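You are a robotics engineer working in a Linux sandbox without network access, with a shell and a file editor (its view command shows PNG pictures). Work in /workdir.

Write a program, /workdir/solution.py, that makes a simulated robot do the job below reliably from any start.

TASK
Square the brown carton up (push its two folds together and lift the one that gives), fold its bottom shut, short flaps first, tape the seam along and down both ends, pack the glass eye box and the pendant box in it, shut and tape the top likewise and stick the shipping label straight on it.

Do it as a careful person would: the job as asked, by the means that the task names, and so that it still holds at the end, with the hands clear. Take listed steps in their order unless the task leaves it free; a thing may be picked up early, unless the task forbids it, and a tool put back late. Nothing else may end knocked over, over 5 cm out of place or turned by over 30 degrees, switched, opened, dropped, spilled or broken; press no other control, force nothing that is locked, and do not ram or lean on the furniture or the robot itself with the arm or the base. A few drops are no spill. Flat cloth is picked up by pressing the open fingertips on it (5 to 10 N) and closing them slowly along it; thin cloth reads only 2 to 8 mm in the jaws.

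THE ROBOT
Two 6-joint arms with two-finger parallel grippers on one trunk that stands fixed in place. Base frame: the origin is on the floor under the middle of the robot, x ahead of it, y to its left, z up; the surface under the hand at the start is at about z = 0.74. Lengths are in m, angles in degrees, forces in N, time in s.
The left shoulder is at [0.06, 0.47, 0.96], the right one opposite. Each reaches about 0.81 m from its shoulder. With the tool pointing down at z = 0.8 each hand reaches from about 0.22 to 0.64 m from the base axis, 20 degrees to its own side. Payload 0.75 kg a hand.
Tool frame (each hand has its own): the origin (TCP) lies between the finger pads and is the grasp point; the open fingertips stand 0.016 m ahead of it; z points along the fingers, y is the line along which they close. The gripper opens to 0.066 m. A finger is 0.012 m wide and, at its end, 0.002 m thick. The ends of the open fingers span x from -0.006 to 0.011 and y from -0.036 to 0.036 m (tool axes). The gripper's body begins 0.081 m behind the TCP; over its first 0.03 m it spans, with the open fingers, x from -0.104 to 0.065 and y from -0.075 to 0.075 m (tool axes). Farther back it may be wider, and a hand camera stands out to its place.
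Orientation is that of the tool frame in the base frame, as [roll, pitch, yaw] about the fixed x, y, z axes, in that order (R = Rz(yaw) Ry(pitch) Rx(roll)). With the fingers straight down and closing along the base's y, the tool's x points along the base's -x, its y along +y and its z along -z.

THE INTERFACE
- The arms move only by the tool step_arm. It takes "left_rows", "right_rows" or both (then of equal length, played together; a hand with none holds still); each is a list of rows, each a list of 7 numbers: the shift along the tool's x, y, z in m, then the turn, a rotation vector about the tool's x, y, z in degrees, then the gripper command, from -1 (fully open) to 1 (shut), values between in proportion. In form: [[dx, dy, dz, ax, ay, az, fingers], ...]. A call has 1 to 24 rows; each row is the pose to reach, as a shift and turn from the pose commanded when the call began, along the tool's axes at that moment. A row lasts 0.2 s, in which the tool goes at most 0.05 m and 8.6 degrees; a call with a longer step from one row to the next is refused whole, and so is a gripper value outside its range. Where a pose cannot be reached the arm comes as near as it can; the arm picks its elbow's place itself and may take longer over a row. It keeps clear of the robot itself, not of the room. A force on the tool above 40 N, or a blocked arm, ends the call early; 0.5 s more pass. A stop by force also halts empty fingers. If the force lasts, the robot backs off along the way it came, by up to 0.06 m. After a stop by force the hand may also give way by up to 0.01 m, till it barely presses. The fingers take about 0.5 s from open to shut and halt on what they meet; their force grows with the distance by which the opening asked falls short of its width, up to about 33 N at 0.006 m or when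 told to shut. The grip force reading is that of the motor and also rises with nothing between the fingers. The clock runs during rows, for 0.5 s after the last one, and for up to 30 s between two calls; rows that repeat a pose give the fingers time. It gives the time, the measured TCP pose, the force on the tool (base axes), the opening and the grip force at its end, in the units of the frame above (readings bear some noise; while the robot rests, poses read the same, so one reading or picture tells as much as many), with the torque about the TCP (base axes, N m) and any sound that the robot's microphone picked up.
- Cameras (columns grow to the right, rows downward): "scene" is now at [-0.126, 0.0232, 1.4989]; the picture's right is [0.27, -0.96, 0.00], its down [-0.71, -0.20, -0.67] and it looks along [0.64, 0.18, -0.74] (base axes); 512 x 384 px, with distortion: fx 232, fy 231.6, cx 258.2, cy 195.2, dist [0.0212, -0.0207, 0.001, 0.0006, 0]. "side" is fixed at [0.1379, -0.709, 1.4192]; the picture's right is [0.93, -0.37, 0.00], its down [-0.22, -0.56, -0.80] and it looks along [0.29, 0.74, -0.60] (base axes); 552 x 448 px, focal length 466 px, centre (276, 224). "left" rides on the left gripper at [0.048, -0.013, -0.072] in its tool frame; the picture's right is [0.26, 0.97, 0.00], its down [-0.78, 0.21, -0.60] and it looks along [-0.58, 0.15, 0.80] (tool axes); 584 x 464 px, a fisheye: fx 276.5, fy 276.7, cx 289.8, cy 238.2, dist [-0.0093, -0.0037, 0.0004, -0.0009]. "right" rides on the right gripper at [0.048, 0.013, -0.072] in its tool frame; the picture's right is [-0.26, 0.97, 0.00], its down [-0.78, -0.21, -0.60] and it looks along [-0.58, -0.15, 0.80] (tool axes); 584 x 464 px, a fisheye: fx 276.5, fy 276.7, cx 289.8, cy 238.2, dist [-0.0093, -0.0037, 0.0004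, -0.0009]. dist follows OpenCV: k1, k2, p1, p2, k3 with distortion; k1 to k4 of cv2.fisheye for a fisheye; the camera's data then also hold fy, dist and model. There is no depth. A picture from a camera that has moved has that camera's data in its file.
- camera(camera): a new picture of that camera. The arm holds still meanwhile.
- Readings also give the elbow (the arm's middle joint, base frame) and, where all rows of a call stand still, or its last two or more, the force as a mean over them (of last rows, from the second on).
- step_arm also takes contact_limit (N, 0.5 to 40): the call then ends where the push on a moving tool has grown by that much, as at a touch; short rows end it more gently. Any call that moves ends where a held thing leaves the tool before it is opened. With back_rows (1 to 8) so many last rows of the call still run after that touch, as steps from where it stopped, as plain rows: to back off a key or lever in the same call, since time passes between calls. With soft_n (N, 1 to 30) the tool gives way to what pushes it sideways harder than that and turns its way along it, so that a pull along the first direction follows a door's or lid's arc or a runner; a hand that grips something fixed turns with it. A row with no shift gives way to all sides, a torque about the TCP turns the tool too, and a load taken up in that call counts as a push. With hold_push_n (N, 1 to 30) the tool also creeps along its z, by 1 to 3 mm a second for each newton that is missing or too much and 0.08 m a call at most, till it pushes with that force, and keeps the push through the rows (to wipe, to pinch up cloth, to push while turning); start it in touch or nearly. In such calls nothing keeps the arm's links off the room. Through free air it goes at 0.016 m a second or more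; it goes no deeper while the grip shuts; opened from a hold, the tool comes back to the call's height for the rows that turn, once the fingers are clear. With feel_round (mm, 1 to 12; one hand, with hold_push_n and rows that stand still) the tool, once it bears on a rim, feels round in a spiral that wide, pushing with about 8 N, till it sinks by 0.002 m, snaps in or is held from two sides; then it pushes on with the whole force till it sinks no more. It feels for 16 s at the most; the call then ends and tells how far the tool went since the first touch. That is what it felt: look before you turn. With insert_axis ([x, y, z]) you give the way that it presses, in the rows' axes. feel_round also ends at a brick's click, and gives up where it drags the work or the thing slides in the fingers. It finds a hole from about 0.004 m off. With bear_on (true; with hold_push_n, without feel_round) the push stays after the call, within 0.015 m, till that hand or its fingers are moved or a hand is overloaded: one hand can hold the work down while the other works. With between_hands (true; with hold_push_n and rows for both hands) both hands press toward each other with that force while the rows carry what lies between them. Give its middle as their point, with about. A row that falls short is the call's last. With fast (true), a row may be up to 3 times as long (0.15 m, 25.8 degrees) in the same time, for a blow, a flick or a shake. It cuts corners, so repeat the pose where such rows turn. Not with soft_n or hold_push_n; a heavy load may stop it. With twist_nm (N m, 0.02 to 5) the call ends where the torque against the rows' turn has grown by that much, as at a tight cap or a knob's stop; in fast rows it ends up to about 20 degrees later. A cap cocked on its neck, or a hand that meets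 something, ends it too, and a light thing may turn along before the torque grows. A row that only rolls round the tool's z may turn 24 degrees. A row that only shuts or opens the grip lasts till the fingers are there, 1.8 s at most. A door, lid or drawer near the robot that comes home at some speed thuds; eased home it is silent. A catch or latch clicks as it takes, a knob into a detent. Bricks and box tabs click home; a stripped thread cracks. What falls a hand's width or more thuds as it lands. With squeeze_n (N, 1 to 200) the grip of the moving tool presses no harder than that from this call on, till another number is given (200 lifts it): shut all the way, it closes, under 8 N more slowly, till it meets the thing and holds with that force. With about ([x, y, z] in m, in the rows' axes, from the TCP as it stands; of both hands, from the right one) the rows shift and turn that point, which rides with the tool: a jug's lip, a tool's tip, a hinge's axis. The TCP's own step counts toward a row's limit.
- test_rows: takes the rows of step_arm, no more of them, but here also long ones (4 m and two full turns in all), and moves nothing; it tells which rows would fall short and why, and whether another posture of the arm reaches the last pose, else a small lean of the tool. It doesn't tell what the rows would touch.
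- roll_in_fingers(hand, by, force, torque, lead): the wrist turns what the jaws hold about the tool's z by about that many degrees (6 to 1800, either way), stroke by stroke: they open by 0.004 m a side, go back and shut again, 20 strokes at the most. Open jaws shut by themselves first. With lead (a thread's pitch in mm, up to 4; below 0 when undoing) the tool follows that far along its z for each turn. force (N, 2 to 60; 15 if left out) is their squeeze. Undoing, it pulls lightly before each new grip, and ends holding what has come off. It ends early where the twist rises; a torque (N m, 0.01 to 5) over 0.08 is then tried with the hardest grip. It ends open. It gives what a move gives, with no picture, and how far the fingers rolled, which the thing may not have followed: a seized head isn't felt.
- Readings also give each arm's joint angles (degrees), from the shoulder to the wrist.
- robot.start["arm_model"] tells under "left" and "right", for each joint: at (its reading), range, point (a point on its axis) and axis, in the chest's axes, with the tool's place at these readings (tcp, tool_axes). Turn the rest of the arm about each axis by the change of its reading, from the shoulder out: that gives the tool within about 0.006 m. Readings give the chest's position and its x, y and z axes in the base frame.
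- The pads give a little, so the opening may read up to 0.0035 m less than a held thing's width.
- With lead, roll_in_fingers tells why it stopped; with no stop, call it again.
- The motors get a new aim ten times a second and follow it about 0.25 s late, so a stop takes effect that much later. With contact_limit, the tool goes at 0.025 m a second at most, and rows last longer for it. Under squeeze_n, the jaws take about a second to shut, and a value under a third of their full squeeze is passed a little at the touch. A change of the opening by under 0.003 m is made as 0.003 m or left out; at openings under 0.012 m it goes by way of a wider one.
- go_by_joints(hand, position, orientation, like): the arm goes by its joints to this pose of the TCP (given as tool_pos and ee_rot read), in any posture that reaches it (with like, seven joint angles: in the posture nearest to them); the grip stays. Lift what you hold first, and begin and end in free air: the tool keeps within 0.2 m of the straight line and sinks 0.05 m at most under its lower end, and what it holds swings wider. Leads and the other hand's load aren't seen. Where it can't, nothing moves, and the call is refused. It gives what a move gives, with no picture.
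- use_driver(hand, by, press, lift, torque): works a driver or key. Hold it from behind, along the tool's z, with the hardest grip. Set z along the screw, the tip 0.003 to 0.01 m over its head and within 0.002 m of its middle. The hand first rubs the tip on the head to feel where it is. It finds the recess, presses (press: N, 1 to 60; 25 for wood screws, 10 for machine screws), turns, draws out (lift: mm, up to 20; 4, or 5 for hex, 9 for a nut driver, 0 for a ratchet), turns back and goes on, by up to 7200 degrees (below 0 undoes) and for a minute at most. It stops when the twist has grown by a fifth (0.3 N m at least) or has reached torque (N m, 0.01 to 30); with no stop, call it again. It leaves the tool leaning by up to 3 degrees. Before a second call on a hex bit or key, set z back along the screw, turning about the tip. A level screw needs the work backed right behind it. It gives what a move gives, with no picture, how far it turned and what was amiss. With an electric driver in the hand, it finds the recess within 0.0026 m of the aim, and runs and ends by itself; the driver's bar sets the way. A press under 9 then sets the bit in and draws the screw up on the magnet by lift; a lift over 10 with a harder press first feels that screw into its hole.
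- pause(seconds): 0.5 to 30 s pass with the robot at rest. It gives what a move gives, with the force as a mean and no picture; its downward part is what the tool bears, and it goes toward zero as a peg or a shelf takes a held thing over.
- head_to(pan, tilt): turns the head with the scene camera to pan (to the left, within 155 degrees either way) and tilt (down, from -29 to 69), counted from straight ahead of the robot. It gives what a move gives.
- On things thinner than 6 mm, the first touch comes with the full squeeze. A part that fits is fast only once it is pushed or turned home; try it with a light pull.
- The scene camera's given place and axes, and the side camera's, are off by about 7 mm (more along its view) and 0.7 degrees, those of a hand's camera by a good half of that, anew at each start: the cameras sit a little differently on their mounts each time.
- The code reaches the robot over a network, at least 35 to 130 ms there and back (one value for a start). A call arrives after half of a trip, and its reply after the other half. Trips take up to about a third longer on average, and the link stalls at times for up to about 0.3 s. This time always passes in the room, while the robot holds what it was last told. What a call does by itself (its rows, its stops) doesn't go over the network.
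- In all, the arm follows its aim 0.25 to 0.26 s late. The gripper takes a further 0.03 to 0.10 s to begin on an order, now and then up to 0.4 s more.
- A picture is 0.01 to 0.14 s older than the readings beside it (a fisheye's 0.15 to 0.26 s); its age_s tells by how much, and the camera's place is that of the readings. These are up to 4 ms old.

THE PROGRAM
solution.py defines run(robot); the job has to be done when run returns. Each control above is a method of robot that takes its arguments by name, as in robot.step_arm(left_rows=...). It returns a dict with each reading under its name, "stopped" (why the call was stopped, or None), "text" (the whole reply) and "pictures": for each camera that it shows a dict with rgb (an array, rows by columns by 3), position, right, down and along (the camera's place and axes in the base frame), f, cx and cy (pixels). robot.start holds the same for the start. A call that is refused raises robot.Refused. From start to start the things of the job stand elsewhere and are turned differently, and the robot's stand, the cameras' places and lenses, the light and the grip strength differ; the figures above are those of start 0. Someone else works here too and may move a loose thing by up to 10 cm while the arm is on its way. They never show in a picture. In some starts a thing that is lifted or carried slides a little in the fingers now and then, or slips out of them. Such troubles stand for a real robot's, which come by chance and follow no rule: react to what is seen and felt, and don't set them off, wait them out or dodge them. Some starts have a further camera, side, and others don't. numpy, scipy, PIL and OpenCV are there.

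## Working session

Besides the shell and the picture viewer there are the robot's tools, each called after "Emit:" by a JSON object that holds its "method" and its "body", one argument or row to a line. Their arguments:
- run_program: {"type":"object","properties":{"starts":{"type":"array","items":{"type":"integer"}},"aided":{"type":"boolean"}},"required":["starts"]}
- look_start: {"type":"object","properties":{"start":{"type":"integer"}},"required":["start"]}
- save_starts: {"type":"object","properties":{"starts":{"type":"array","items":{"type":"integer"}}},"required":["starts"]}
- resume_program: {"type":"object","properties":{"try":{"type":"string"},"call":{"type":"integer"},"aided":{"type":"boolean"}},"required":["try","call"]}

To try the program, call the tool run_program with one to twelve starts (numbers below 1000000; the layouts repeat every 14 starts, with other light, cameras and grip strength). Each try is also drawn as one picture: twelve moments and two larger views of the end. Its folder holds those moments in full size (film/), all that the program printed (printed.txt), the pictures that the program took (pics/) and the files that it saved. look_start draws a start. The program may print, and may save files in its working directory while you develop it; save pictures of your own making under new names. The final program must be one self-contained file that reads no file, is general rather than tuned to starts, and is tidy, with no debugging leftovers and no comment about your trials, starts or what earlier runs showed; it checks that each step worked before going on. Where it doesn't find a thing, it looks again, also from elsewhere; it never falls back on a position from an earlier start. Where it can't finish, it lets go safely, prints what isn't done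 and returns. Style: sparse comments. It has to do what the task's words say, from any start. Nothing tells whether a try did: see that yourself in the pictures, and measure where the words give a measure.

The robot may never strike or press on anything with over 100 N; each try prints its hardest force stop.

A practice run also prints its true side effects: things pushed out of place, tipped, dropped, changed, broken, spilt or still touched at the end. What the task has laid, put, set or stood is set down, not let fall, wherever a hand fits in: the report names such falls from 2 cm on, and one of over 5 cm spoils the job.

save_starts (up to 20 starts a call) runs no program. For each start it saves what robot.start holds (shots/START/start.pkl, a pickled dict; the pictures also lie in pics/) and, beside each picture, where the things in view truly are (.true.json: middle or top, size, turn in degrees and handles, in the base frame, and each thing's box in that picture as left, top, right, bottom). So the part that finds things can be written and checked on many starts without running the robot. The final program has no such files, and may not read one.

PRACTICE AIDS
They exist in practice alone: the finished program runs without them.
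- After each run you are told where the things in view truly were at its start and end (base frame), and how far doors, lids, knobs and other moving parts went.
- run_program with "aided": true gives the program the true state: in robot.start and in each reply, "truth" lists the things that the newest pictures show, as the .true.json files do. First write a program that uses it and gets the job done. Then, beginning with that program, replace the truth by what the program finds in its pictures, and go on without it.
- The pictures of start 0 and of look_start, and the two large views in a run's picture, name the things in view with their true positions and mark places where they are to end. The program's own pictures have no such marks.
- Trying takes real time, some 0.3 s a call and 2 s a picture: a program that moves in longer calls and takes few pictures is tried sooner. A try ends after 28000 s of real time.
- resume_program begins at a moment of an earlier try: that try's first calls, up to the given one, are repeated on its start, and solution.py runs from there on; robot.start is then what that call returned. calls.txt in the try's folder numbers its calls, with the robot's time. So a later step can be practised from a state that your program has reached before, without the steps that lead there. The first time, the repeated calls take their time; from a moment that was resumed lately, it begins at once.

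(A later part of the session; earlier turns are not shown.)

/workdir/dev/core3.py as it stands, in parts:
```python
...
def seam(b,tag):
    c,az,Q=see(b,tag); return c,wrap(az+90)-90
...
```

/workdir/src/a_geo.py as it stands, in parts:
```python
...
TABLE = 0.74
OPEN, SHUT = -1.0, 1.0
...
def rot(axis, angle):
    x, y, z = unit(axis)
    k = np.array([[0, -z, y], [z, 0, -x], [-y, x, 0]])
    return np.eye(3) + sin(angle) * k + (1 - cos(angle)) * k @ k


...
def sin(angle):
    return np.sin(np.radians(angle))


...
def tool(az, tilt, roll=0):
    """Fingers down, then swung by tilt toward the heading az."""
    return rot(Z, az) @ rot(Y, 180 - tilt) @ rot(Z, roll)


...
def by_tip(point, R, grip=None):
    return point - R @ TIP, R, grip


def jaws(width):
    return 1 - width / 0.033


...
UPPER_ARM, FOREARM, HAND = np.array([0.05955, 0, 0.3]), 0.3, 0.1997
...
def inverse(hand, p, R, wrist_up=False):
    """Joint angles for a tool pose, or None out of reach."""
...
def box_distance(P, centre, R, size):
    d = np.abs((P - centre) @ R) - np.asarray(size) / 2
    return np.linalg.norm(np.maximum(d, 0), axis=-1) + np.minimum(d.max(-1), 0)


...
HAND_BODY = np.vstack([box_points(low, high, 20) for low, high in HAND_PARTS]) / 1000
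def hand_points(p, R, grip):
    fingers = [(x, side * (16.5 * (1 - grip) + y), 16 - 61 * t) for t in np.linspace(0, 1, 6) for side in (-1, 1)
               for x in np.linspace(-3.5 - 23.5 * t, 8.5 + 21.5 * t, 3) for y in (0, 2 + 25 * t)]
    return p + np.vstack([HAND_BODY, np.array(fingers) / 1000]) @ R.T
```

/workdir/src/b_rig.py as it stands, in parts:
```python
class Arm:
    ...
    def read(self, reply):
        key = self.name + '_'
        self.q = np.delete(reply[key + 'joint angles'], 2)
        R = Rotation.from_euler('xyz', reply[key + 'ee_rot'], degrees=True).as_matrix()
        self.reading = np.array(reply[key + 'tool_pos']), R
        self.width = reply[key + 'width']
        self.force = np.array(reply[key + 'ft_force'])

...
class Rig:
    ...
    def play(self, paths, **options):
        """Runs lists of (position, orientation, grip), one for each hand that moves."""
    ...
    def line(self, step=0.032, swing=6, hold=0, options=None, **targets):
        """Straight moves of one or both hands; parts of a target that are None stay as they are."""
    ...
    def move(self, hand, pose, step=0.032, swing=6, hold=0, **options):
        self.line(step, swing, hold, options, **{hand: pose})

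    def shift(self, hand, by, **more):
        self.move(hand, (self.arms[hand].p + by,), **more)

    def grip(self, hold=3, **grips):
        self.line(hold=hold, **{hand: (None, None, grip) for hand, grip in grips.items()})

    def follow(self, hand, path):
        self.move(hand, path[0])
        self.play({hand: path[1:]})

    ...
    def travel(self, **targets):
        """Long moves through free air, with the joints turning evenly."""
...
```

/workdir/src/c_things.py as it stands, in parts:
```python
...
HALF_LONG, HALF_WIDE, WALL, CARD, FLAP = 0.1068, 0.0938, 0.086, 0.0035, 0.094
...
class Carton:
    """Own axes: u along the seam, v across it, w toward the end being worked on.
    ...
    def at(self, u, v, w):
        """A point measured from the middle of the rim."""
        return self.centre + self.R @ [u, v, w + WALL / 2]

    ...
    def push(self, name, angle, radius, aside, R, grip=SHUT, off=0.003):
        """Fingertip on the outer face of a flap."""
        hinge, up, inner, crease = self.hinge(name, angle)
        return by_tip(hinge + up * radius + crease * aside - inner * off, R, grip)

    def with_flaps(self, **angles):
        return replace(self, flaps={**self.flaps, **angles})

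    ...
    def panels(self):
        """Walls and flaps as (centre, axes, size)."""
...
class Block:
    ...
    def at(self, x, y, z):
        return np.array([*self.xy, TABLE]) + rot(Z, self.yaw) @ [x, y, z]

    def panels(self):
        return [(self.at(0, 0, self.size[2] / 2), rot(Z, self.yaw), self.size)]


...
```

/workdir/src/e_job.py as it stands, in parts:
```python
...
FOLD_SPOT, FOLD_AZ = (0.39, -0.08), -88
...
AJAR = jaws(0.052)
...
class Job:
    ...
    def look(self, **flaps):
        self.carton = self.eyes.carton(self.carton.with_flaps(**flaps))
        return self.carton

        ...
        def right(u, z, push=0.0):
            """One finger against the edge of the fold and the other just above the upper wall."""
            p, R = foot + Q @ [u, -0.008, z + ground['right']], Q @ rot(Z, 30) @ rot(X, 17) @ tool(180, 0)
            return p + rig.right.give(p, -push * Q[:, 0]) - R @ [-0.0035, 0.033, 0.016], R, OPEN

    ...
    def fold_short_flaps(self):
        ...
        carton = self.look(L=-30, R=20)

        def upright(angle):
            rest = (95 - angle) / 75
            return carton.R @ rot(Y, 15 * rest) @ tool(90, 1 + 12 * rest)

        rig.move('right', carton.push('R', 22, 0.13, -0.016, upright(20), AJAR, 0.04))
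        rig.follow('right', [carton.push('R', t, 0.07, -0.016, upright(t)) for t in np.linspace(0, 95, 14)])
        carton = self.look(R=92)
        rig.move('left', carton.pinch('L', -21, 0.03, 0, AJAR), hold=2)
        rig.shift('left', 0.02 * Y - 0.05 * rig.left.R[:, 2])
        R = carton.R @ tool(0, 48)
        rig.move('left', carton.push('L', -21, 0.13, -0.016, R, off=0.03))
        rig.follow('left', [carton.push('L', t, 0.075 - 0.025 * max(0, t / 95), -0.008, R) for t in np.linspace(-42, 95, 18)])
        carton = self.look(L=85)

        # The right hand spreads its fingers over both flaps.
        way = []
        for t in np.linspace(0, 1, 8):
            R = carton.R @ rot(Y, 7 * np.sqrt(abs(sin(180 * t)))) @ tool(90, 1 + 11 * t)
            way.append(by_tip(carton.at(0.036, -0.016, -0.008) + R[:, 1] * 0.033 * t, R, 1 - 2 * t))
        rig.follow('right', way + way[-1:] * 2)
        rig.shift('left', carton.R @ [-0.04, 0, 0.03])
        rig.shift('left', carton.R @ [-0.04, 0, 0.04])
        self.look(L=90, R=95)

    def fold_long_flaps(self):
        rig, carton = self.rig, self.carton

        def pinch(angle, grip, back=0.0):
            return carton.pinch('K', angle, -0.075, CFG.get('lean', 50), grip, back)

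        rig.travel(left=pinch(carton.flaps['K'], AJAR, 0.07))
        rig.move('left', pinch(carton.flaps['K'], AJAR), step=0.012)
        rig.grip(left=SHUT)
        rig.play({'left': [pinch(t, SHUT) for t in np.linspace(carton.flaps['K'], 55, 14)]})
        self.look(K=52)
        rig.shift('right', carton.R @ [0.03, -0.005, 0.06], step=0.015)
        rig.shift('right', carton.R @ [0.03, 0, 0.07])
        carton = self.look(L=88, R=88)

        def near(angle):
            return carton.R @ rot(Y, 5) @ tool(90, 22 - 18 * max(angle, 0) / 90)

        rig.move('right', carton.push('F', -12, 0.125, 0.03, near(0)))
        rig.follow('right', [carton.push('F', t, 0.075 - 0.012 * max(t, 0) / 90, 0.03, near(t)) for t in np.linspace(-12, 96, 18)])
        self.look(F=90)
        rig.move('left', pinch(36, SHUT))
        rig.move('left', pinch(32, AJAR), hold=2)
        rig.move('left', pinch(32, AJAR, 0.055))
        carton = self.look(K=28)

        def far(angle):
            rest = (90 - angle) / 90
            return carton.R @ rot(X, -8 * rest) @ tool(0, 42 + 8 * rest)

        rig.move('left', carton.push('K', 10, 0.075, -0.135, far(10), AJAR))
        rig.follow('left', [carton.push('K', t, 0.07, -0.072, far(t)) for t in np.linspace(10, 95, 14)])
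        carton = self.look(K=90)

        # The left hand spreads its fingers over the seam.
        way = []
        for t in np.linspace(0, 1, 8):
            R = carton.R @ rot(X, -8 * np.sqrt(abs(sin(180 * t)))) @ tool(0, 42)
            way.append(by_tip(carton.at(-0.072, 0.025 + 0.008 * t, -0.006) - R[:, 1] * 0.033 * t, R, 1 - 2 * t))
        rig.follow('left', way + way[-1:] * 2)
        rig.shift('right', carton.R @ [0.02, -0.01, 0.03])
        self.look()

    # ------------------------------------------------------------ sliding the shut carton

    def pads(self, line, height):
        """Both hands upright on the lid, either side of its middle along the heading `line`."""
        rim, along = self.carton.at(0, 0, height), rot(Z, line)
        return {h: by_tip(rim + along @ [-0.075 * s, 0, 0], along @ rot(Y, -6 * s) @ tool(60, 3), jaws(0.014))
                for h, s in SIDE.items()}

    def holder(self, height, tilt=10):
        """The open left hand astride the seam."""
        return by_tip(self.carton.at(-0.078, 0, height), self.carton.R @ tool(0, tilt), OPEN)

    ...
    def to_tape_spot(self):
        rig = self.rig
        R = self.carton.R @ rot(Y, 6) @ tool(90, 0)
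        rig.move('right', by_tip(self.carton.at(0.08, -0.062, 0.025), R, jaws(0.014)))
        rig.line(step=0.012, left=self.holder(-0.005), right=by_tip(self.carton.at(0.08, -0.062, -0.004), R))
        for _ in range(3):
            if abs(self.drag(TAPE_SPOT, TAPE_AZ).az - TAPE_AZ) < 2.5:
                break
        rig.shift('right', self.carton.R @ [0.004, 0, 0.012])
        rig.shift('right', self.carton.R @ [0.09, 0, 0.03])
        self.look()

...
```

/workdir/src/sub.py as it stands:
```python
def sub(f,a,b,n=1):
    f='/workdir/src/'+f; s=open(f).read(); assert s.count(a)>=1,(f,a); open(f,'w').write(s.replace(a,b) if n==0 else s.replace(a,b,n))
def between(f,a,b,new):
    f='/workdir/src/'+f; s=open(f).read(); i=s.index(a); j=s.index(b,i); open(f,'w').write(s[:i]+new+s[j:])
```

```bash
cd /workdir/src; cat z_dev.py dry.py mk.py sub.py; cat /workdir/lg
```

```text
# ================= dev harness
import pickle, traceback, os
np.set_printoptions(precision=3, suppress=True, linewidth=170)
LOG = open('log.txt', 'w')
def log(*a): print(*a, file=LOG, flush=True)
class Proxy:
    def __init__(s, robot, n=0, T=None):
        s.r = robot; s.n = n; s.T = dict(T or {}); s.start = s.o = robot.start; s.Refused = robot.Refused; s.upd(s.o); s.dry = type(robot).__name__ == 'Fake'
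    def upd(s, o):
        s.o = o
        for t in o.get('truth', []): s.T[t['name']] = t
    def __getattr__(s, k):
        f = getattr(s.r, k)
        def g(**kw):
            s.n += 1; o = f(**kw); s.upd(o); return o
        return g
_play = Rig.play
def play(s, paths, **kw):
    try: return _play(s, paths, **kw)
    finally:
      if s.robot.n>=CFG.get('quiet',0):
        line = f"{s.robot.n} {s.robot.o['clock']:.0f}s"
        for h in paths:
            a = s.arms[h]; p, R = a.true_pose(); i = lambda v: ','.join(str(int(round(x))) for x in v)
            line += f" {h[0]}({i(a.p*1000)}) e{i((p-a.p)*1000)} r{np.linalg.norm(rotvec(R@a.R.T)):.0f} F{i(a.force)} w{a.width*1000:.1f}"
        why = s.robot.o['stopped']
        log(line, s.heard.replace('heard:', '#')[:60], why[:110] if why else '')
Rig.play = play
def true_carton(T, guess):
    g = lambda n: T['brown carton ' + n]
    L, Rr = np.array(g('left wall')['centre']), np.array(g('right wall')['centre'])
    c = replace(guess, centre=(L + Rr) / 2, az=wrap(heading(Rr - L), 180, guess.az))
    swapped = abs(wrap(c.az - heading(Rr - L))) > 90
    end = 'top' if guess.far_end_shut else 'bottom'
    names = dict(L='left', R='right', F='back' if guess.far_end_shut else 'front', K='front' if guess.far_end_shut else 'back')
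    if swapped: names = dict(L=names['R'], R=names['L'], F=names['K'], K=names['F'])
    c.flaps = {k: g(f'{v} {end} flap')['now'] for k, v in names.items()}
    c.shear = g('left wall')['now']
    return c
def true_block(T, n):
    if n == 'label feeder':
        t = T['shipping label']; return Feeder(np.array(t['centre'][:2]), t['yaw'] + 90, LABEL)
    return (Gun if 'gun' in n else Block)(np.array(T[n]['centre'][:2]), T[n]['yaw'], tuple(T[n]['size']))
def show(c): return f"({c.centre[0]*1000:.0f},{c.centre[1]*1000:.0f},{c.centre[2]*1000:.0f}) az{c.az:.1f} sh{c.shear:.1f} " + ' '.join(f'{k}{v:.0f}' for k, v in c.flaps.items())
class TrueEyes:
    def __init__(s, rig): s.rig = rig; s.r = rig.robot
    def snap(s, cam='scene', *info):
        o = s.r.camera(camera=cam)
        if info[:1] == ('p',) and not s.r.dry: t = s.r.T; log('  PEEK', s.r.n, t['brown carton']['centre'], t['brown carton']['yaw'], t['brown carton']['tilt'], 'sh', t['brown carton left wall']['now'])
        if not s.r.dry: pickle.dump((o['pictures'][cam], dict(s.r.T), info, {h: (a.q, a.cal, a.reading, a.width) for h, a in s.rig.arms.items()}), open(f'see{s.r.n:03d}.pkl', 'wb'))
    def survey(s):
        s.snap(); T = s.r.T; c = T['brown carton']
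        carton = Carton(np.array([*c['centre'][:2], TABLE + CARD / 2]), c['yaw'], 90, 0).with_shear(2)
        if 'red tape gun' not in T: s.snap('right')
        return carton, {'gun': true_block(T, 'red tape gun'), 'feeder': true_block(T, 'label feeder'), **{n: true_block(T, n) for n in BOXES}}
    def carton(s, guess):
        s.snap('scene', vars(guess))
        if s.r.dry: return guess
        c = true_carton(s.r.T, guess); log('  SEE', s.r.n, show(c), 'foot', np.round(np.array(s.r.T['brown carton']['centre']) * 1000), 'tilt', s.r.T['brown carton']['tilt'])
        if abs(c.shear - guess.shear) > 25 or abs(wrap(s.r.T['brown carton']['tilt'] - 90 + guess.pitch, 180)) > 25: raise Trouble('DEV: carton off')
        if guess.shear == 90 and guess.pitch == 0: c.shear = 90
        if guess.pitch == 0: c.centre[2] = guess.centre[2]
        return c
    def gun(s, guess):
        s.snap('right'); return true_block(s.r.T, 'red tape gun')
    def box(s, name, guess):
        s.snap('left'); b = true_block(s.r.T, name); b.yaw = wrap(b.yaw, 180, guess.yaw); return b
if CFG.get('truth', True): Eyes = TrueEyes
_touch = Rig.touch_down
def touch(s, hand, **k):
    if not s.robot.dry: return _touch(s, hand, **k)
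    s.shift(hand, -0.008 * Z); return s.arms[hand].p[2]
Rig.touch_down = touch
def state(job):
    plain = lambda x: x and (type(x).__name__, vars(x))
    return dict(n=job.rig.robot.n, T=job.rig.robot.T, arms={h: vars(a) for h, a in job.rig.arms.items()}, carton=plain(job.carton), things={k: plain(v) for k, v in job.things.items()},
                more={k: v for k, v in vars(job).items() if k not in ('rig', 'eyes', 'carton', 'things')}, eyes={k: v for k, v in vars(job.eyes).items() if k not in ('rig', 'r', 'robot')})
def run(robot):
    st = pickle.load(open('/workdir/runs/' + CFG['state'], 'rb')) if CFG.get('state') else None
    r = Proxy(robot, *((st['n'], st['T']) if st else ())); job = Job(r); first = CFG.get('first', 0)
    if st:
        mk = lambda x: x and globals()[x[0]](**x[1])
        for h, a in job.rig.arms.items(): vars(a).update(st['arms'][h])
        job.carton = mk(st['carton']); job.things = {k: mk(v) for k, v in st['things'].items()}; vars(job).update(st['more']); vars(job.eyes).update(st['eyes']); first = CFG.get('first', st['step'])
    elif not r.dry and CFG.get('truth', True):
        cal = pickle.load(open('/workdir/dev/cal.pkl', 'rb'))[CFG['start']]
        for h, a in job.rig.arms.items(): a.cal = cal[h]; a.aim_here()
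    if r.dry: robot.job = job
    try:
        steps = job.steps()
        for i in range(first, min(len(steps), CFG.get('last', 99) + 1)):
            log('STEP', i, steps[i][1].__name__)
            if r.dry: robot.step = f'{i}:{steps[i][1].__name__}'
            steps[i][1]()
            pickle.dump(dict(state(job), step=i + 1), open(f'after{i}.pkl', 'wb')); log('SAVED', f'after{i}', 'call', r.n)
        if 'extra' in globals(): extra(job)
    except Exception as e:
        where = [f'{f.name}:{f.lineno}' for f in traceback.extract_tb(e.__traceback__)][1:]
        log('ERROR', repr(e)[:200], *where)
        if r.dry: print('ERROR', robot.step, repr(e)[:200], *where)
#!/usr/bin/env python3
import sys,os,pickle,json,glob,numpy as np
os.makedirs('/workdir/tmp/dry',exist_ok=True); os.chdir('/workdir/tmp/dry')
G={'__name__':'__main__'}; exec(compile(open(sys.argv[2]).read(),'solution.py','exec'),G); globals().update({k:v for k,v in G.items() if not k.startswith('__')})
start=int(sys.argv[1]); G['Eyes']=G['TrueEyes']
GUNS={0:(0.474,-0.426,10),1:(0.58,-0.384,-1),3:(0.574,-0.44,9)}
if os.path.exists('/workdir/src/guns.json'): GUNS.update({int(k):v for k,v in json.load(open('/workdir/src/guns.json')).items()})
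GP=np.vstack([box_points(np.array([-153,-25,-15]),np.array([-31,-3,15]),20),[(34+54*cos(a),8+54*sin(a),z) for a in range(0,360,20) for z in (-29,29)],[(142.5+11*cos(a),-51.5+11*sin(a),z) for a in range(0,360,45) for z in (-27,27)]])/1000-[0.1425,-0.0515,0.002]
class Fake:
    class Refused(Exception): pass
    def __init__(s):
        s.o=pickle.load(open(f'/workdir/shots/{start}/start.pkl','rb')); s.T={}; s.worst={}; s.step=''
        for f in glob.glob(f'/workdir/shots/{start}/pics/*.true.json'):
            for t in json.load(open(f))['things']: s.T[t['name']]=t
        if 'red tape gun' not in s.T:
            g=GUNS.get(start,GUNS[0]); s.T['red tape gun']={'name':'red tape gun','centre':[g[0],g[1],0.769],'size':[0.307,0.125,0.058],'yaw':g[2]}
        s.raw={h:(np.array(s.o[h+'_tool_pos']),Rotation.from_euler('xyz',s.o[h+'_ee_rot'],degrees=True).as_matrix()) for h in SIDE}; s.g={h:-1 for h in SIDE}; s.n=0
        if CFG.get('state'):
            st=pickle.load(open('/workdir/runs/'+CFG['state'],'rb')); s.raw={h:a['sent'] for h,a in st['arms'].items()}; s.g={h:a['grip'] for h,a in st['arms'].items()}; s.T.update(st['T']); s.n=st['n']
        s.up={h:bool(CFG.get('state')) and st['arms'][h]['wrist_up'] for h in SIDE}; s.q={h:inverse(h,*s.raw[h],s.up[h]) for h in SIDE}; s.rows=0; s.start=s.read(); s.n-=1
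    def read(s,why=None):
        s.n+=1; o=dict(s.o); o.update(stopped=why,text='heard: rip snap',truth=list(s.T.values()),clock=s.rows*0.2+s.n*0.6)
        for h,(p,R) in s.raw.items():
            q=s.q[h]+(s.sag(h) if hasattr(s,'job') else 0); p,R=forward(h,q)[:2]
            o[h+'_tool_pos']=p; o[h+'_ee_rot']=Rotation.from_matrix(R).as_euler('xyz',degrees=True); o[h+'_joint angles']=np.insert(q,2,0); o[h+'_width']=max(0.033*(1-s.g[h]),0.022)
        o['pictures']={c:None for c in('left','right','scene','side')}
        return o
    def sag(s,h):
        tcp,_,e,w=forward(h,s.q[h]); load=sum(k*np.hypot(*(a-shoulder(h))[:2]) for k,a in((8.8,e),(8.8,w),(4.9,tcp))); return np.array([0,0.15+0.1*load,0.5,0,0,0])
    def note(s,k,v,lim):
        if v<lim and v<s.worst.get((s.step,k),(99,))[0]: s.worst[s.step,k]=(v,s.n+1)
    def step_arm(s,**kw):
        P={}; n=len(kw.get('left_rows') or kw.get('right_rows')); base=dict(s.raw); job=s.job; s.rows+=n
        for i in range(n):
            for h in SIDE:
                if h+'_rows' in kw:
                    r=kw[h+'_rows'][i]; p0,R0=base[h]; p=p0+R0@r[:3]; R=R0@turn(r[3:6]); w=rotvec(s.raw[h][1].T@R)
                    if np.linalg.norm(p-s.raw[h][0])>0.05 or np.linalg.norm(w)>8.6: s.note(h+' ROWLONG',-1,0)
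                    s.raw[h]=(p,R); s.g[h]=r[6]; q=inverse(h,p,R,s.up[h])
                    s.note(h+' jump',-np.abs(q-s.q[h]).max(),-22); s.q[h]=q
                    s.note(h+' j6',abs(q[4]),8); s.note(h+' j4',q[2],24); s.note(h+' j5',175-abs(q[3]),6); s.note(h+' j7',175-abs(q[5]),6)
                a=job.rig.arms[h]; p,R=a.pose(s.q[h]+s.sag(h)); P[h]=hand_points(p,R,s.g[h]); w=forward(h,s.q[h])[3]
                held=h=='right' and s.g[h]==1 and any(k in s.step for k in('gun','tape')) and p[2]>0.83 and 'spot' not in s.step
                if held: P[h]=np.vstack([P[h],p+R@ROLLER_IN_HAND+GP@(R@GUN_IN_HAND).T])
                if h+'_rows' not in kw: continue
                s.note(h+' table',(P[h][:,2].min()-0.74)*1000,6); s.note(h+' platform',1000*box_distance(np.vstack([P[h],w-[0,0,0.03]]),[-0.11,0,0.733],np.eye(3),[0.6,1.4,0.2]).min(),10)
                for k,t in job.things.items():
                    if not(h=='right' and k=='gun' and any(z in s.step for z in('gun','lay'))): s.note(h+' '+k,1000*min(box_distance(P[h],*b).min() for b in t.panels()),8)
                if 'leaflet' in s.T: t=s.T['leaflet']; s.note(h+' leaflet',1000*box_distance(P[h],t['centre'],rot(Z,t['yaw']),t['size']).min(),8)
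                if job.carton and CFG.get('cc'): s.note(h+' body-carton',1000*min(box_distance(P[h][:len(HAND_BODY)],*b).min() for b in job.carton.panels()),5)
            if np.linalg.norm(s.raw['left'][0]-s.raw['right'][0])<0.45: s.note('hands',1000*np.linalg.norm(P['left'][:,None]-P['right'],axis=-1).min(),18)
            if 'contact_limit' in kw and i==n*45//100: return s.read(f"stopped in row {i+1} (x): row's line")
        return s.read()
    def go_by_joints(s,hand,position,orientation,like):
        s.up[hand]=like[5]<0; s.raw[hand]=np.array(position),Rotation.from_euler('xyz',orientation,degrees=True).as_matrix(); s.q[hand]=inverse(hand,*s.raw[hand],s.up[hand]); return s.read()
    def camera(s,camera): return s.read()
    def pause(s,seconds): return s.read()
    def head_to(s,**k): return s.read()
f=Fake(); G['run'](f); out={}
for (st,k),(v,n) in f.worst.items(): out.setdefault(st,[]).append(f'{k.replace("left","L").replace("right","R")}={v:.0f}@{n}')
print(f'[{start}] calls {f.n} t {f.rows*0.2+f.n*0.6:.0f}',*[f"\n  {st}: "+', '.join(v) for st,v in out.items()])
#!/usr/bin/env python3
# mk.py key=value ... : dev build into solution.py (start=, state=run/afterN.pkl, first=, last=, extra=file, truth=0, dry=0,1,..)
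import sys,os,glob
cfg={}
for a in sys.argv[1:]:
    k,v=a.split('='); cfg[k]=int(v) if v.lstrip('-').isdigit() else v
src=''.join(open(f).read() for f in sorted(glob.glob('/workdir/src/[a-g]_*.py')))
src+=f'\nCFG={cfg!r}\n'+open('/workdir/src/z_dev.py').read()
if 'extra' in cfg: src+=open('/workdir/src/'+cfg['extra']).read()
open(cfg.get('out','/workdir/solution.py'),'w').write(src)
if 'dry' in cfg:
    for s in (range(14) if cfg['dry']=='all' else str(cfg['dry']).split(',')): os.system(f"python3 /workdir/src/dry.py {s} {cfg.get('out','/workdir/solution.py')}")
def sub(f,a,b,n=1):
    f='/workdir/src/'+f; s=open(f).read(); assert s.count(a)>=1,(f,a); open(f,'w').write(s.replace(a,b) if n==0 else s.replace(a,b,n))
def between(f,a,b,new):
    f='/workdir/src/'+f; s=open(f).read(); i=s.index(a); j=s.index(b,i); open(f,'w').write(s[:i]+new+s[j:])
#!/bin/bash
# lg [pattern] : newest run's log
d=${RUN:-$(ls -dt /workdir/runs/*/ | head -1)}; echo $d; grep -E "${1:-.}" $d/log.txt | cut -c1-${W:-150} | tail -${N:-200}
```

```bash
cd /workdir/src; cat > /workdir/tmp/h.py <<'E'
import glob,numpy as np
exec(''.join(open(f).read() for f in sorted(glob.glob('/workdir/src/[a-g]_*.py'))))
np.set_printoptions(precision=0,suppress=True,linewidth=170)
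E
cat > /workdir/tmp/s1.py <<'E'
exec(open('/workdir/tmp/h.py').read())
for top in (0,1):
  c=Carton(np.array([*FOLD_SPOT,TABLE+WALL/2+(0.007 if top else FLAP)]),FOLD_AZ)
  for lean in (55,62,70,80):
    print('top',top,'lean',lean)
    for t in (0,40,60,78):
      p,R,g=c.pinch('K',t,-0.088,lean,SHUT,0,0.07); P=hand_points(p,R,g)
      print('  ',t,inverse('left',p,R),'minz',round(1000*(P[:,2].min()-TABLE)),'wrist',1000*(p-HAND*R[:,2]))
E
python3 /workdir/tmp/s1.py
```

```text
top 0 lean 55
   0 [ 35.  34.  69.  56.  52. -79.] minz 234 wrist [ 475.  175. 1105.]
   40 [  45.   21.  100.  103.   17. -158.] minz 199 wrist [ 356.  171. 1061.]
   60 [ 50.  23. 109. 164.  26. 127.] minz 159 wrist [ 315.  169. 1012.]
   78 [ 52.  29. 113. 178.  45. 101.] minz 125 wrist [295. 168. 958.]
top 0 lean 62
   0 [ 34.  34.  74.  68.  50. -91.] minz 224 wrist [ 475.  187. 1084.]
   40 [  43.   23.  101.  112.   27. -168.] minz 193 wrist [ 369.  184. 1045.]
   60 [ 47.  25. 109. 149.  33. 140.] minz 155 wrist [ 333.  182. 1002.]
   78 [ 49.  30. 112. 164.  48. 111.] minz 123 wrist [314. 182. 954.]
top 0 lean 70
   0 [  33.   34.   78.   82.   51. -104.] minz 211 wrist [ 474.  199. 1058.]
   40 [  40.   26.  101.  115.   37. -173.] minz 185 wrist [ 385.  196. 1026.]
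   60 [ 43.  27. 108. 137.  42. 148.] minz 150 wrist [354. 195. 989.]
   78 [ 45.  31. 110. 149.  52. 120.] minz 121 wrist [339. 194. 949.]
top 0 lean 80
   0 [  32.   36.   82.   98.   55. -118.] minz 197 wrist [ 474.  208. 1025.]
   40 [  37.   30.   99.  116.   50. -176.] minz 175 wrist [ 407.  205. 1000.]
   60 [ 39.  31. 104. 127.  53. 154.] minz 144 wrist [383. 205. 972.]
   78 [ 40.  34. 106. 134.  58. 129.] minz 118 wrist [371. 204. 942.]
top 1 lean 55
   0 [ 35.  40.  76.  66.  46. -94.] minz 147 wrist [ 475.  175. 1018.]
   40 [ 45.  31. 103. 135.  24. 168.] minz 112 wrist [356. 171. 974.]
   60 [ 50.  35. 110. 169.  39. 122.] minz 72 wrist [315. 169. 925.]
   78 [ 52.  43. 111. 178.  57. 101.] minz 38 wrist [295. 168. 871.]
top 1 lean 62
   0 [  34.   41.   79.   79.   47. -106.] minz 137 wrist [475. 187. 997.]
   40 [ 43.  34. 103. 131.  33. 170.] minz 106 wrist [369. 184. 958.]
   60 [ 47.  37. 109. 156.  44. 130.] minz 68 wrist [333. 182. 915.]
   78 [ 49.  44. 110. 166.  59. 107.] minz 36 wrist [314. 182. 867.]
top 1 lean 70
   0 [  33.   43.   82.   92.   50. -118.] minz 124 wrist [474. 199. 971.]
   40 [ 40.  37. 102. 128.  44. 171.] minz 98 wrist [385. 196. 939.]
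   60 [ 43.  40. 107. 144.  51. 137.] minz 63 wrist [354. 195. 902.]
   78 [ 45.  45. 107. 153.  61. 113.] minz 34 wrist [339. 194. 862.]
top 1 lean 80
   0 [  32.   46.   83.  105.   57. -130.] minz 110 wrist [474. 208. 938.]
   40 [ 37.  42.  98. 124.  56. 172.] minz 88 wrist [407. 205. 913.]
   60 [ 39.  44. 102. 133.  60. 144.] minz 57 wrist [383. 205. 885.]
   78 [ 40.  48. 103. 138.  65. 121.] minz 31 wrist [371. 204. 855.]
```

```bash
cd /workdir/src
python3 - <<'E'
from sub import *
between('e_job.py',"        def upright(angle):","        carton = self.look(R=92)",'''        def upright(angle):
            rest = (95 - angle) / 75
            return carton.R @ rot(Y, 15 * rest) @ tool(-90, 1 + 12 * rest)

        rig.move('right', carton.push('R', 22, 0.19, 0.016, rig.right.R, AJAR, 0.04))
        rig.travel(right=carton.push('R', 22, 0.15, 0.016, upright(20), SHUT, 0.04))
        rig.follow('right', [carton.push('R', t, 0.07, 0.016, upright(t)) for t in np.linspace(0, 95, 14)])
''')
sub('e_job.py',"carton.push('L', -21, 0.13, -0.016, R, off=0.03)","carton.push('L', -21, 0.13, 0.008, R, off=0.03)")
sub('e_job.py',"max(0, t / 95), -0.008, R)","max(0, t / 95), 0.008, R)")
sub('e_job.py',"""@ tool(90, 1 + 11 * t)
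            way.append(by_tip(carton.at(0.036, -0.016, -0.008) + R[:, 1]""","""@ tool(-90, 1 + 11 * t)
            way.append(by_tip(carton.at(0.036, 0.016, -0.008) - R[:, 1]""")
between('e_job.py',"    def fold_long_flaps(self):","    # ------------------------------------------------------------ sliding",'''    def fold_long_flaps(self):
        rig, carton = self.rig, self.carton

        def pinch(angle, grip, back=0.0):
            return carton.pinch('F', angle, -0.087, 70, grip, back, 0.068)

        rig.travel(left=pinch(carton.flaps['F'], AJAR, 0.06))
        rig.move('left', pinch(carton.flaps['F'], AJAR), step=0.012)
        rig.grip(left=SHUT)
        rig.play({'left': [pinch(t, SHUT) for t in (*np.linspace(carton.flaps['F'], 72, 16), 72, 72, 66, 60, 54, 48)]})
        self.look(F=48)
        rig.shift('right', carton.R @ [0.01, 0.008, 0.06], step=0.015)
        rig.shift('right', carton.R @ [0.03, 0, 0.07])
        carton = self.look(L=88, R=88)

        def far(angle):
            rest = 1 - np.clip(angle, 0, 90) / 90
            return carton.R @ rot(Y, 5 + 27 * rest) @ tool(-90, 6 + 6 * rest)

        rig.move('right', carton.push('K', -12, 0.125, 0.015, far(0)))
        rig.follow('right', [carton.push('K', t, 0.075 - 0.012 * max(t, 0) / 90, 0.015, far(t)) for t in np.linspace(-12, 96, 18)])
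        self.look(K=90)
        rig.move('left', pinch(38, SHUT))
        rig.move('left', pinch(34, AJAR), hold=2)
        rig.move('left', pinch(34, AJAR, 0.055))
        carton = self.look(F=30)

        def near(angle):
            rest = (90 - angle) / 90
            return carton.R @ rot(X, 8 * rest) @ tool(0, 42 + 8 * rest)

        rig.travel(left=carton.push('F', 10, 0.075, -0.135, near(10), AJAR))
        rig.follow('left', [carton.push('F', t, 0.07, -0.072, near(t)) for t in np.linspace(10, 95, 14)])
        carton = self.look(F=90)

        # The left hand spreads its fingers over the seam.
        way = []
        for t in np.linspace(0, 1, 8):
            R = carton.R @ rot(X, 8 * np.sqrt(abs(sin(180 * t)))) @ tool(0, 42)
            way.append(by_tip(carton.at(-0.072, -0.025 - 0.008 * t, -0.006) + R[:, 1] * 0.033 * t, R, 1 - 2 * t))
        rig.follow('left', way + way[-1:] * 2)
        rig.shift('right', carton.R @ [0.02, 0.01, 0.03])
        self.look()

''')
E
python3 mk.py start=0 state=065_start0/after3.pkl last=6 dry=0 cc=1
```

```text
ERROR 5:fold_long_flaps Trouble('the right hand cannot reach [ 0.416 -0.112  1.034]') fold_long_flaps:700 shift:293 move:290 line:286 play:946 play:262 commands:194
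[0] calls 94 t 94 
  4:fold_short_flaps: R body-carton=-2@67, L body-carton=-2@82, hands=14@85 
  5:fold_long_flaps: R body-carton=1@94
```

```bash
cd /workdir/src; python3 - <<'E'
from sub import *
between('e_job.py',"        rig.shift('right', carton.R @ [0.01, 0.008, 0.06]","        rig.follow('right', [carton.push('K'",'''
        def far(angle):
            rest = 1 - np.clip(angle, 0, 90) / 90
            return carton.R @ rot(Y, 5 + 27 * rest) @ tool(-90, 6 + 6 * rest)

        rig.shift('right', carton.R @ [0.005, 0, 0.03], step=0.015)
        rig.move('right', by_tip(carton.at(0.03, 0.02, 0.125), far(0), SHUT))
        carton = self.look(L=88, R=88)
        rig.move('right', carton.push('K', -12, 0.125, 0.015, far(0)))
''')
E
python3 mk.py start=0 state=065_start0/after3.pkl last=6 dry=0 cc=1
```

```text
ERROR 5:fold_long_flaps Trouble('the right hand cannot reach [ 0.489 -0.105  1.055]') fold_long_flaps:707 move:290 line:286 play:946 play:262 commands:194
[0] calls 96 t 96 
  4:fold_short_flaps: R body-carton=-2@67, L body-carton=-2@82, hands=14@85 
  5:fold_long_flaps: R body-carton=-1@94
```

```bash
cd /workdir/src; python3 - <<'E'
from sub import *
between('e_job.py',"            return carton.R @ rot(Y, 5 + 27 * rest)","        self.look(K=90)",'''            return carton.R @ rot(Y, 5 + 39 * rest) @ tool(-90, 6 + 3 * rest)

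        rig.move('right', by_tip(carton.at(0.01, 0.016, 0.04), far(75), SHUT), step=0.015)
        rig.move('right', by_tip(carton.at(0.03, 0.02, 0.115), far(0), SHUT))
        carton = self.look(L=88, R=88)
        rig.move('right', carton.push('K', -12, 0.118, 0.025, far(0)))
        rig.follow('right', [carton.push('K', t, 0.08 - 0.017 * max(t, 0) / 90, 0.022, far(t)) for t in np.linspace(-12, 96, 18)])
''')
E
python3 mk.py start=0 state=065_start0/after3.pkl last=6 dry=0 cc=1
```

```text
[0] calls 120 t 134 
  4:fold_short_flaps: R body-carton=-2@67, L body-carton=-2@82, hands=14@85 
  5:fold_long_flaps: R body-carton=-0@94, R j7=4@95 
  6:to_tape_spot: hands=4@113
```

```bash
cd /workdir/src; cat > /workdir/tmp/s1.py <<'E'
exec(open('/workdir/tmp/h.py').read())
c=Carton(np.array([*FOLD_SPOT,TABLE+WALL/2+FLAP]),FOLD_AZ)
for yaw in (-30,0,30):
  for t in (0,45,90):
      rest=1-t/90
      R=c.R @ rot(Y, 5 + 39 * rest) @ rot(Z,yaw*rest)@ tool(-90, 6 + 3 * rest)
      p,R,g=c.push('K',t,0.08,0.022,R); P=hand_points(p,R,g)
      cc=c.with_flaps(K=t,F=48,L=90,R=90)
      print(yaw,t,inverse('right',p,R),round(1000*min(box_distance(P[:len(HAND_BODY)],*b).min() for b in cc.panels())))
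E
python3 /workdir/tmp/s1.py
```

```text
-30 0 [  25.   32.   66.   50.   76. -140.] 17
-30 45 [  35.   26.   70.   27.   77. -138.] 41
-30 90 [  44.   32.   67.    8.   82. -140.] 25
0 0 [  26.   34.   61.   45.   79. -166.] 20
0 45 [  35.   27.   68.   25.   79. -152.] 44
0 90 [  44.   32.   67.    8.   82. -140.] 25
30 0 [ 27.  34.  58.  40.  80. 168.] 23
30 45 [  36.   28.   67.   23.   80. -166.] 46
30 90 [  44.   32.   67.    8.   82. -140.] 25
```

```bash
cd /workdir/src; python3 - <<'E'
from sub import *
sub('e_job.py',"@ tool(-90, 6 + 3 * rest)","@ tool(-90 - 20 * rest, 6 + 3 * rest)")
between('e_job.py',"        R = self.carton.R @ rot(Y, 6) @ tool(90, 0)","        for _ in range(3):",'''        R = self.carton.R @ tool(0, -7)
        rig.move('right', by_tip(self.carton.at(0.1, 0.01, 0.04), self.carton.R @ rot(Y, 12) @ tool(-90, 0)))
        rig.travel(right=by_tip(self.carton.at(0.085, 0, 0.04), R, jaws(0.05)))
        rig.line(step=0.012, left=self.holder(-0.005), right=by_tip(self.carton.at(0.08, 0, -0.005), R))
''')
sub('e_job.py',"        rig.shift('right', carton.R @ [0.02, 0.01, 0.03])\n","        rig.shift('right', carton.R @ [0.015, 0, 0.03])\n")
E
python3 mk.py start=0 state=065_start0/after3.pkl last=6 dry=0 cc=1
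```

```text
[0] calls 121 t 138 
  4:fold_short_flaps: R body-carton=-2@67, L body-carton=-2@82, hands=14@85 
  5:fold_long_flaps: R body-carton=-1@94 
  6:to_tape_spot: hands=4@119
```

```bash
cd /workdir/src; python3 - <<'E'
from sub import *
sub('e_job.py',"        rig.line(step=0.012, left=self.holder(-0.005), right=by_tip(self.carton.at(0.08, 0, -0.005), R))\n","        rig.move('right', by_tip(self.carton.at(0.085, 0, -0.005), R), step=0.012)\n        rig.move('left', self.holder(-0.005, 12))\n")
sub('e_job.py',"""        rig.shift('right', self.carton.R @ [0.004, 0, 0.012])
        rig.shift('right', self.carton.R @ [0.09, 0, 0.03])""","""        rig.shift('right', self.carton.R @ [0.008, 0, 0.012])
        rig.shift('right', self.carton.R @ [0.09, 0, 0.02])""")
E
python3 mk.py start=0 state=065_start0/after3.pkl last=6 dry=0 cc=1
```

```text
[0] calls 122 t 140 
  4:fold_short_flaps: R body-carton=-2@67, L body-carton=-2@82, hands=14@85 
  5:fold_long_flaps: R body-carton=-1@94 
  6:to_tape_spot: hands=15@118
```

Emit:
{"method": "resume_program", "body": {
  "try": "065_start0",
  "call": 63,
  "aided": true
}}

```text
start 0: the program ran to its end; ended at 165 s after 33 calls; force stops 0; side effects: carton front bottom is still touched; picture: runs/066_start0/film.png
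truly, at the start (base frame, m): brown carton middle [0.412, -0.028, 0.742], turned -90.0 degrees; glass eye box middle [0.297, 0.156, 0.765], turned -52.0 degrees; brown carton inside top [0.375, -0.028, 0.836], turned -90.0 degrees; pendant box middle [0.402, 0.206, 0.76], turned 94.0 degrees; shipping label middle [0.51, 0.18, 0.815], turned -90.0 degrees; brown carton left bottom flap middle [0.326, -0.015, 0.749], turned to 0.0 degrees (shut 90.0, open 0.0); brown carton front bottom flap middle [0.322, -0.028, 0.742], turned to 0.0 degrees (shut 90.0, open 0.0); brown carton left wall middle [0.412, -0.015, 0.749], turned to 2.0 degrees (shut 90.0, open 0.0); brown carton back bottom flap middle [0.322, -0.212, 0.752], turned to 0.0 degrees (shut 90.0, open 0.0); brown carton back wall middle [0.412, -0.212, 0.752], turned to 178.0 degrees (shut 90.0, open 0.0); brown carton right bottom flap middle [0.326, -0.225, 0.745], turned to -0.0 degrees (shut 90.0, open 0.0); brown carton left top flap middle [0.498, -0.015, 0.749], turned to 0.0 degrees (shut 90.0, open 0.0); brown carton front top flap middle [0.502, -0.028, 0.742], turned to 0.0 degrees (shut 90.0, open 0.0); brown carton right wall middle [0.412, -0.225, 0.745], turned to 2.0 degrees (shut 90.0, open 0.0); brown carton back top flap middle [0.502, -0.212, 0.752], turned to 0.0 degrees (shut 90.0, open 0.0); brown carton right top flap middle [0.498, -0.225, 0.745], turned to -0.0 degrees (shut 90.0, open 0.0)
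truly, at the end (base frame, m): brown carton middle [0.301, -0.083, 0.876], turned -82.0 degrees; glass eye box middle [0.297, 0.156, 0.765], turned -52.0 degrees; brown carton inside top [0.395, -0.07, 0.914], turned -82.0 degrees; pendant box middle [0.402, 0.206, 0.76], turned 94.0 degrees; shipping label middle [0.51, 0.18, 0.815], turned -90.0 degrees; brown carton left bottom flap middle [0.388, -0.007, 0.919], turned to 85.5 degrees (shut 90.0, open 0.0); brown carton front bottom flap middle [0.336, -0.078, 0.951], turned to 47.7 degrees (shut 90.0, open 0.0); brown carton left wall middle [0.38, 0.039, 0.876], turned to 92.0 degrees (shut 90.0, open 0.0); brown carton back bottom flap middle [0.488, -0.05, 0.967], turned to -1.5 degrees (shut 90.0, open 0.0); brown carton right bottom flap middle [0.401, -0.126, 0.917], turned to 88.9 degrees (shut 90.0, open 0.0); brown carton right wall middle [0.409, -0.172, 0.876], turned to 92.0 degrees (shut 90.0, open 0.0); brown carton left top flap middle [0.38, 0.039, 0.79], turned to 0.0 degrees (shut 90.0, open 0.0); brown carton back wall middle [0.487, -0.051, 0.876], turned to 88.0 degrees (shut 90.0, open 0.0); brown carton front top flap middle [0.301, -0.083, 0.786], turned to 0.2 degrees (shut 90.0, open 0.0); brown carton back top flap middle [0.487, -0.051, 0.786], turned to 0.6 degrees (shut 90.0, open 0.0); brown carton right top flap middle [0.409, -0.172, 0.79], turned to -0.0 degrees (shut 90.0, open 0.0)
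truly, parts that move: brown carton left bottom flap turns from 90 (shut) to 0 (open) degrees: 0 at the start, -41.8 to 93 on the way, 85.5 at the end; brown carton front bottom flap turns from 90 (shut) to 0 (open) degrees: 0 at the start, -0.8 to 48.4 on the way, 47.7 at the end; brown carton left wall turns from 90 (shut) to 0 (open) degrees: 2 at the start, 2 to 135 on the way, 92 at the end; brown carton back bottom flap turns from 90 (shut) to 0 (open) degrees: 0 at the start, -4.7 to 0.1 on the way, -1.5 at the end; brown carton back wall turns from 90 (shut) to 0 (open) degrees: 178 at the start, 45 to 178 on the way, 88 at the end; brown carton right bottom flap turns from 90 (shut) to 0 (open) degrees: -0 at the start, -42.2 to 99.7 on the way, 88.9 at the end; brown carton left top flap turns from 90 (shut) to 0 (open) degrees: 0 at the start, 0 to 0 on the way, 0 at the end; brown carton front top flap turns from 90 (shut) to 0 (open) degrees: 0 at the start, 0 to 2.6 on the way, 0.2 at the end
```

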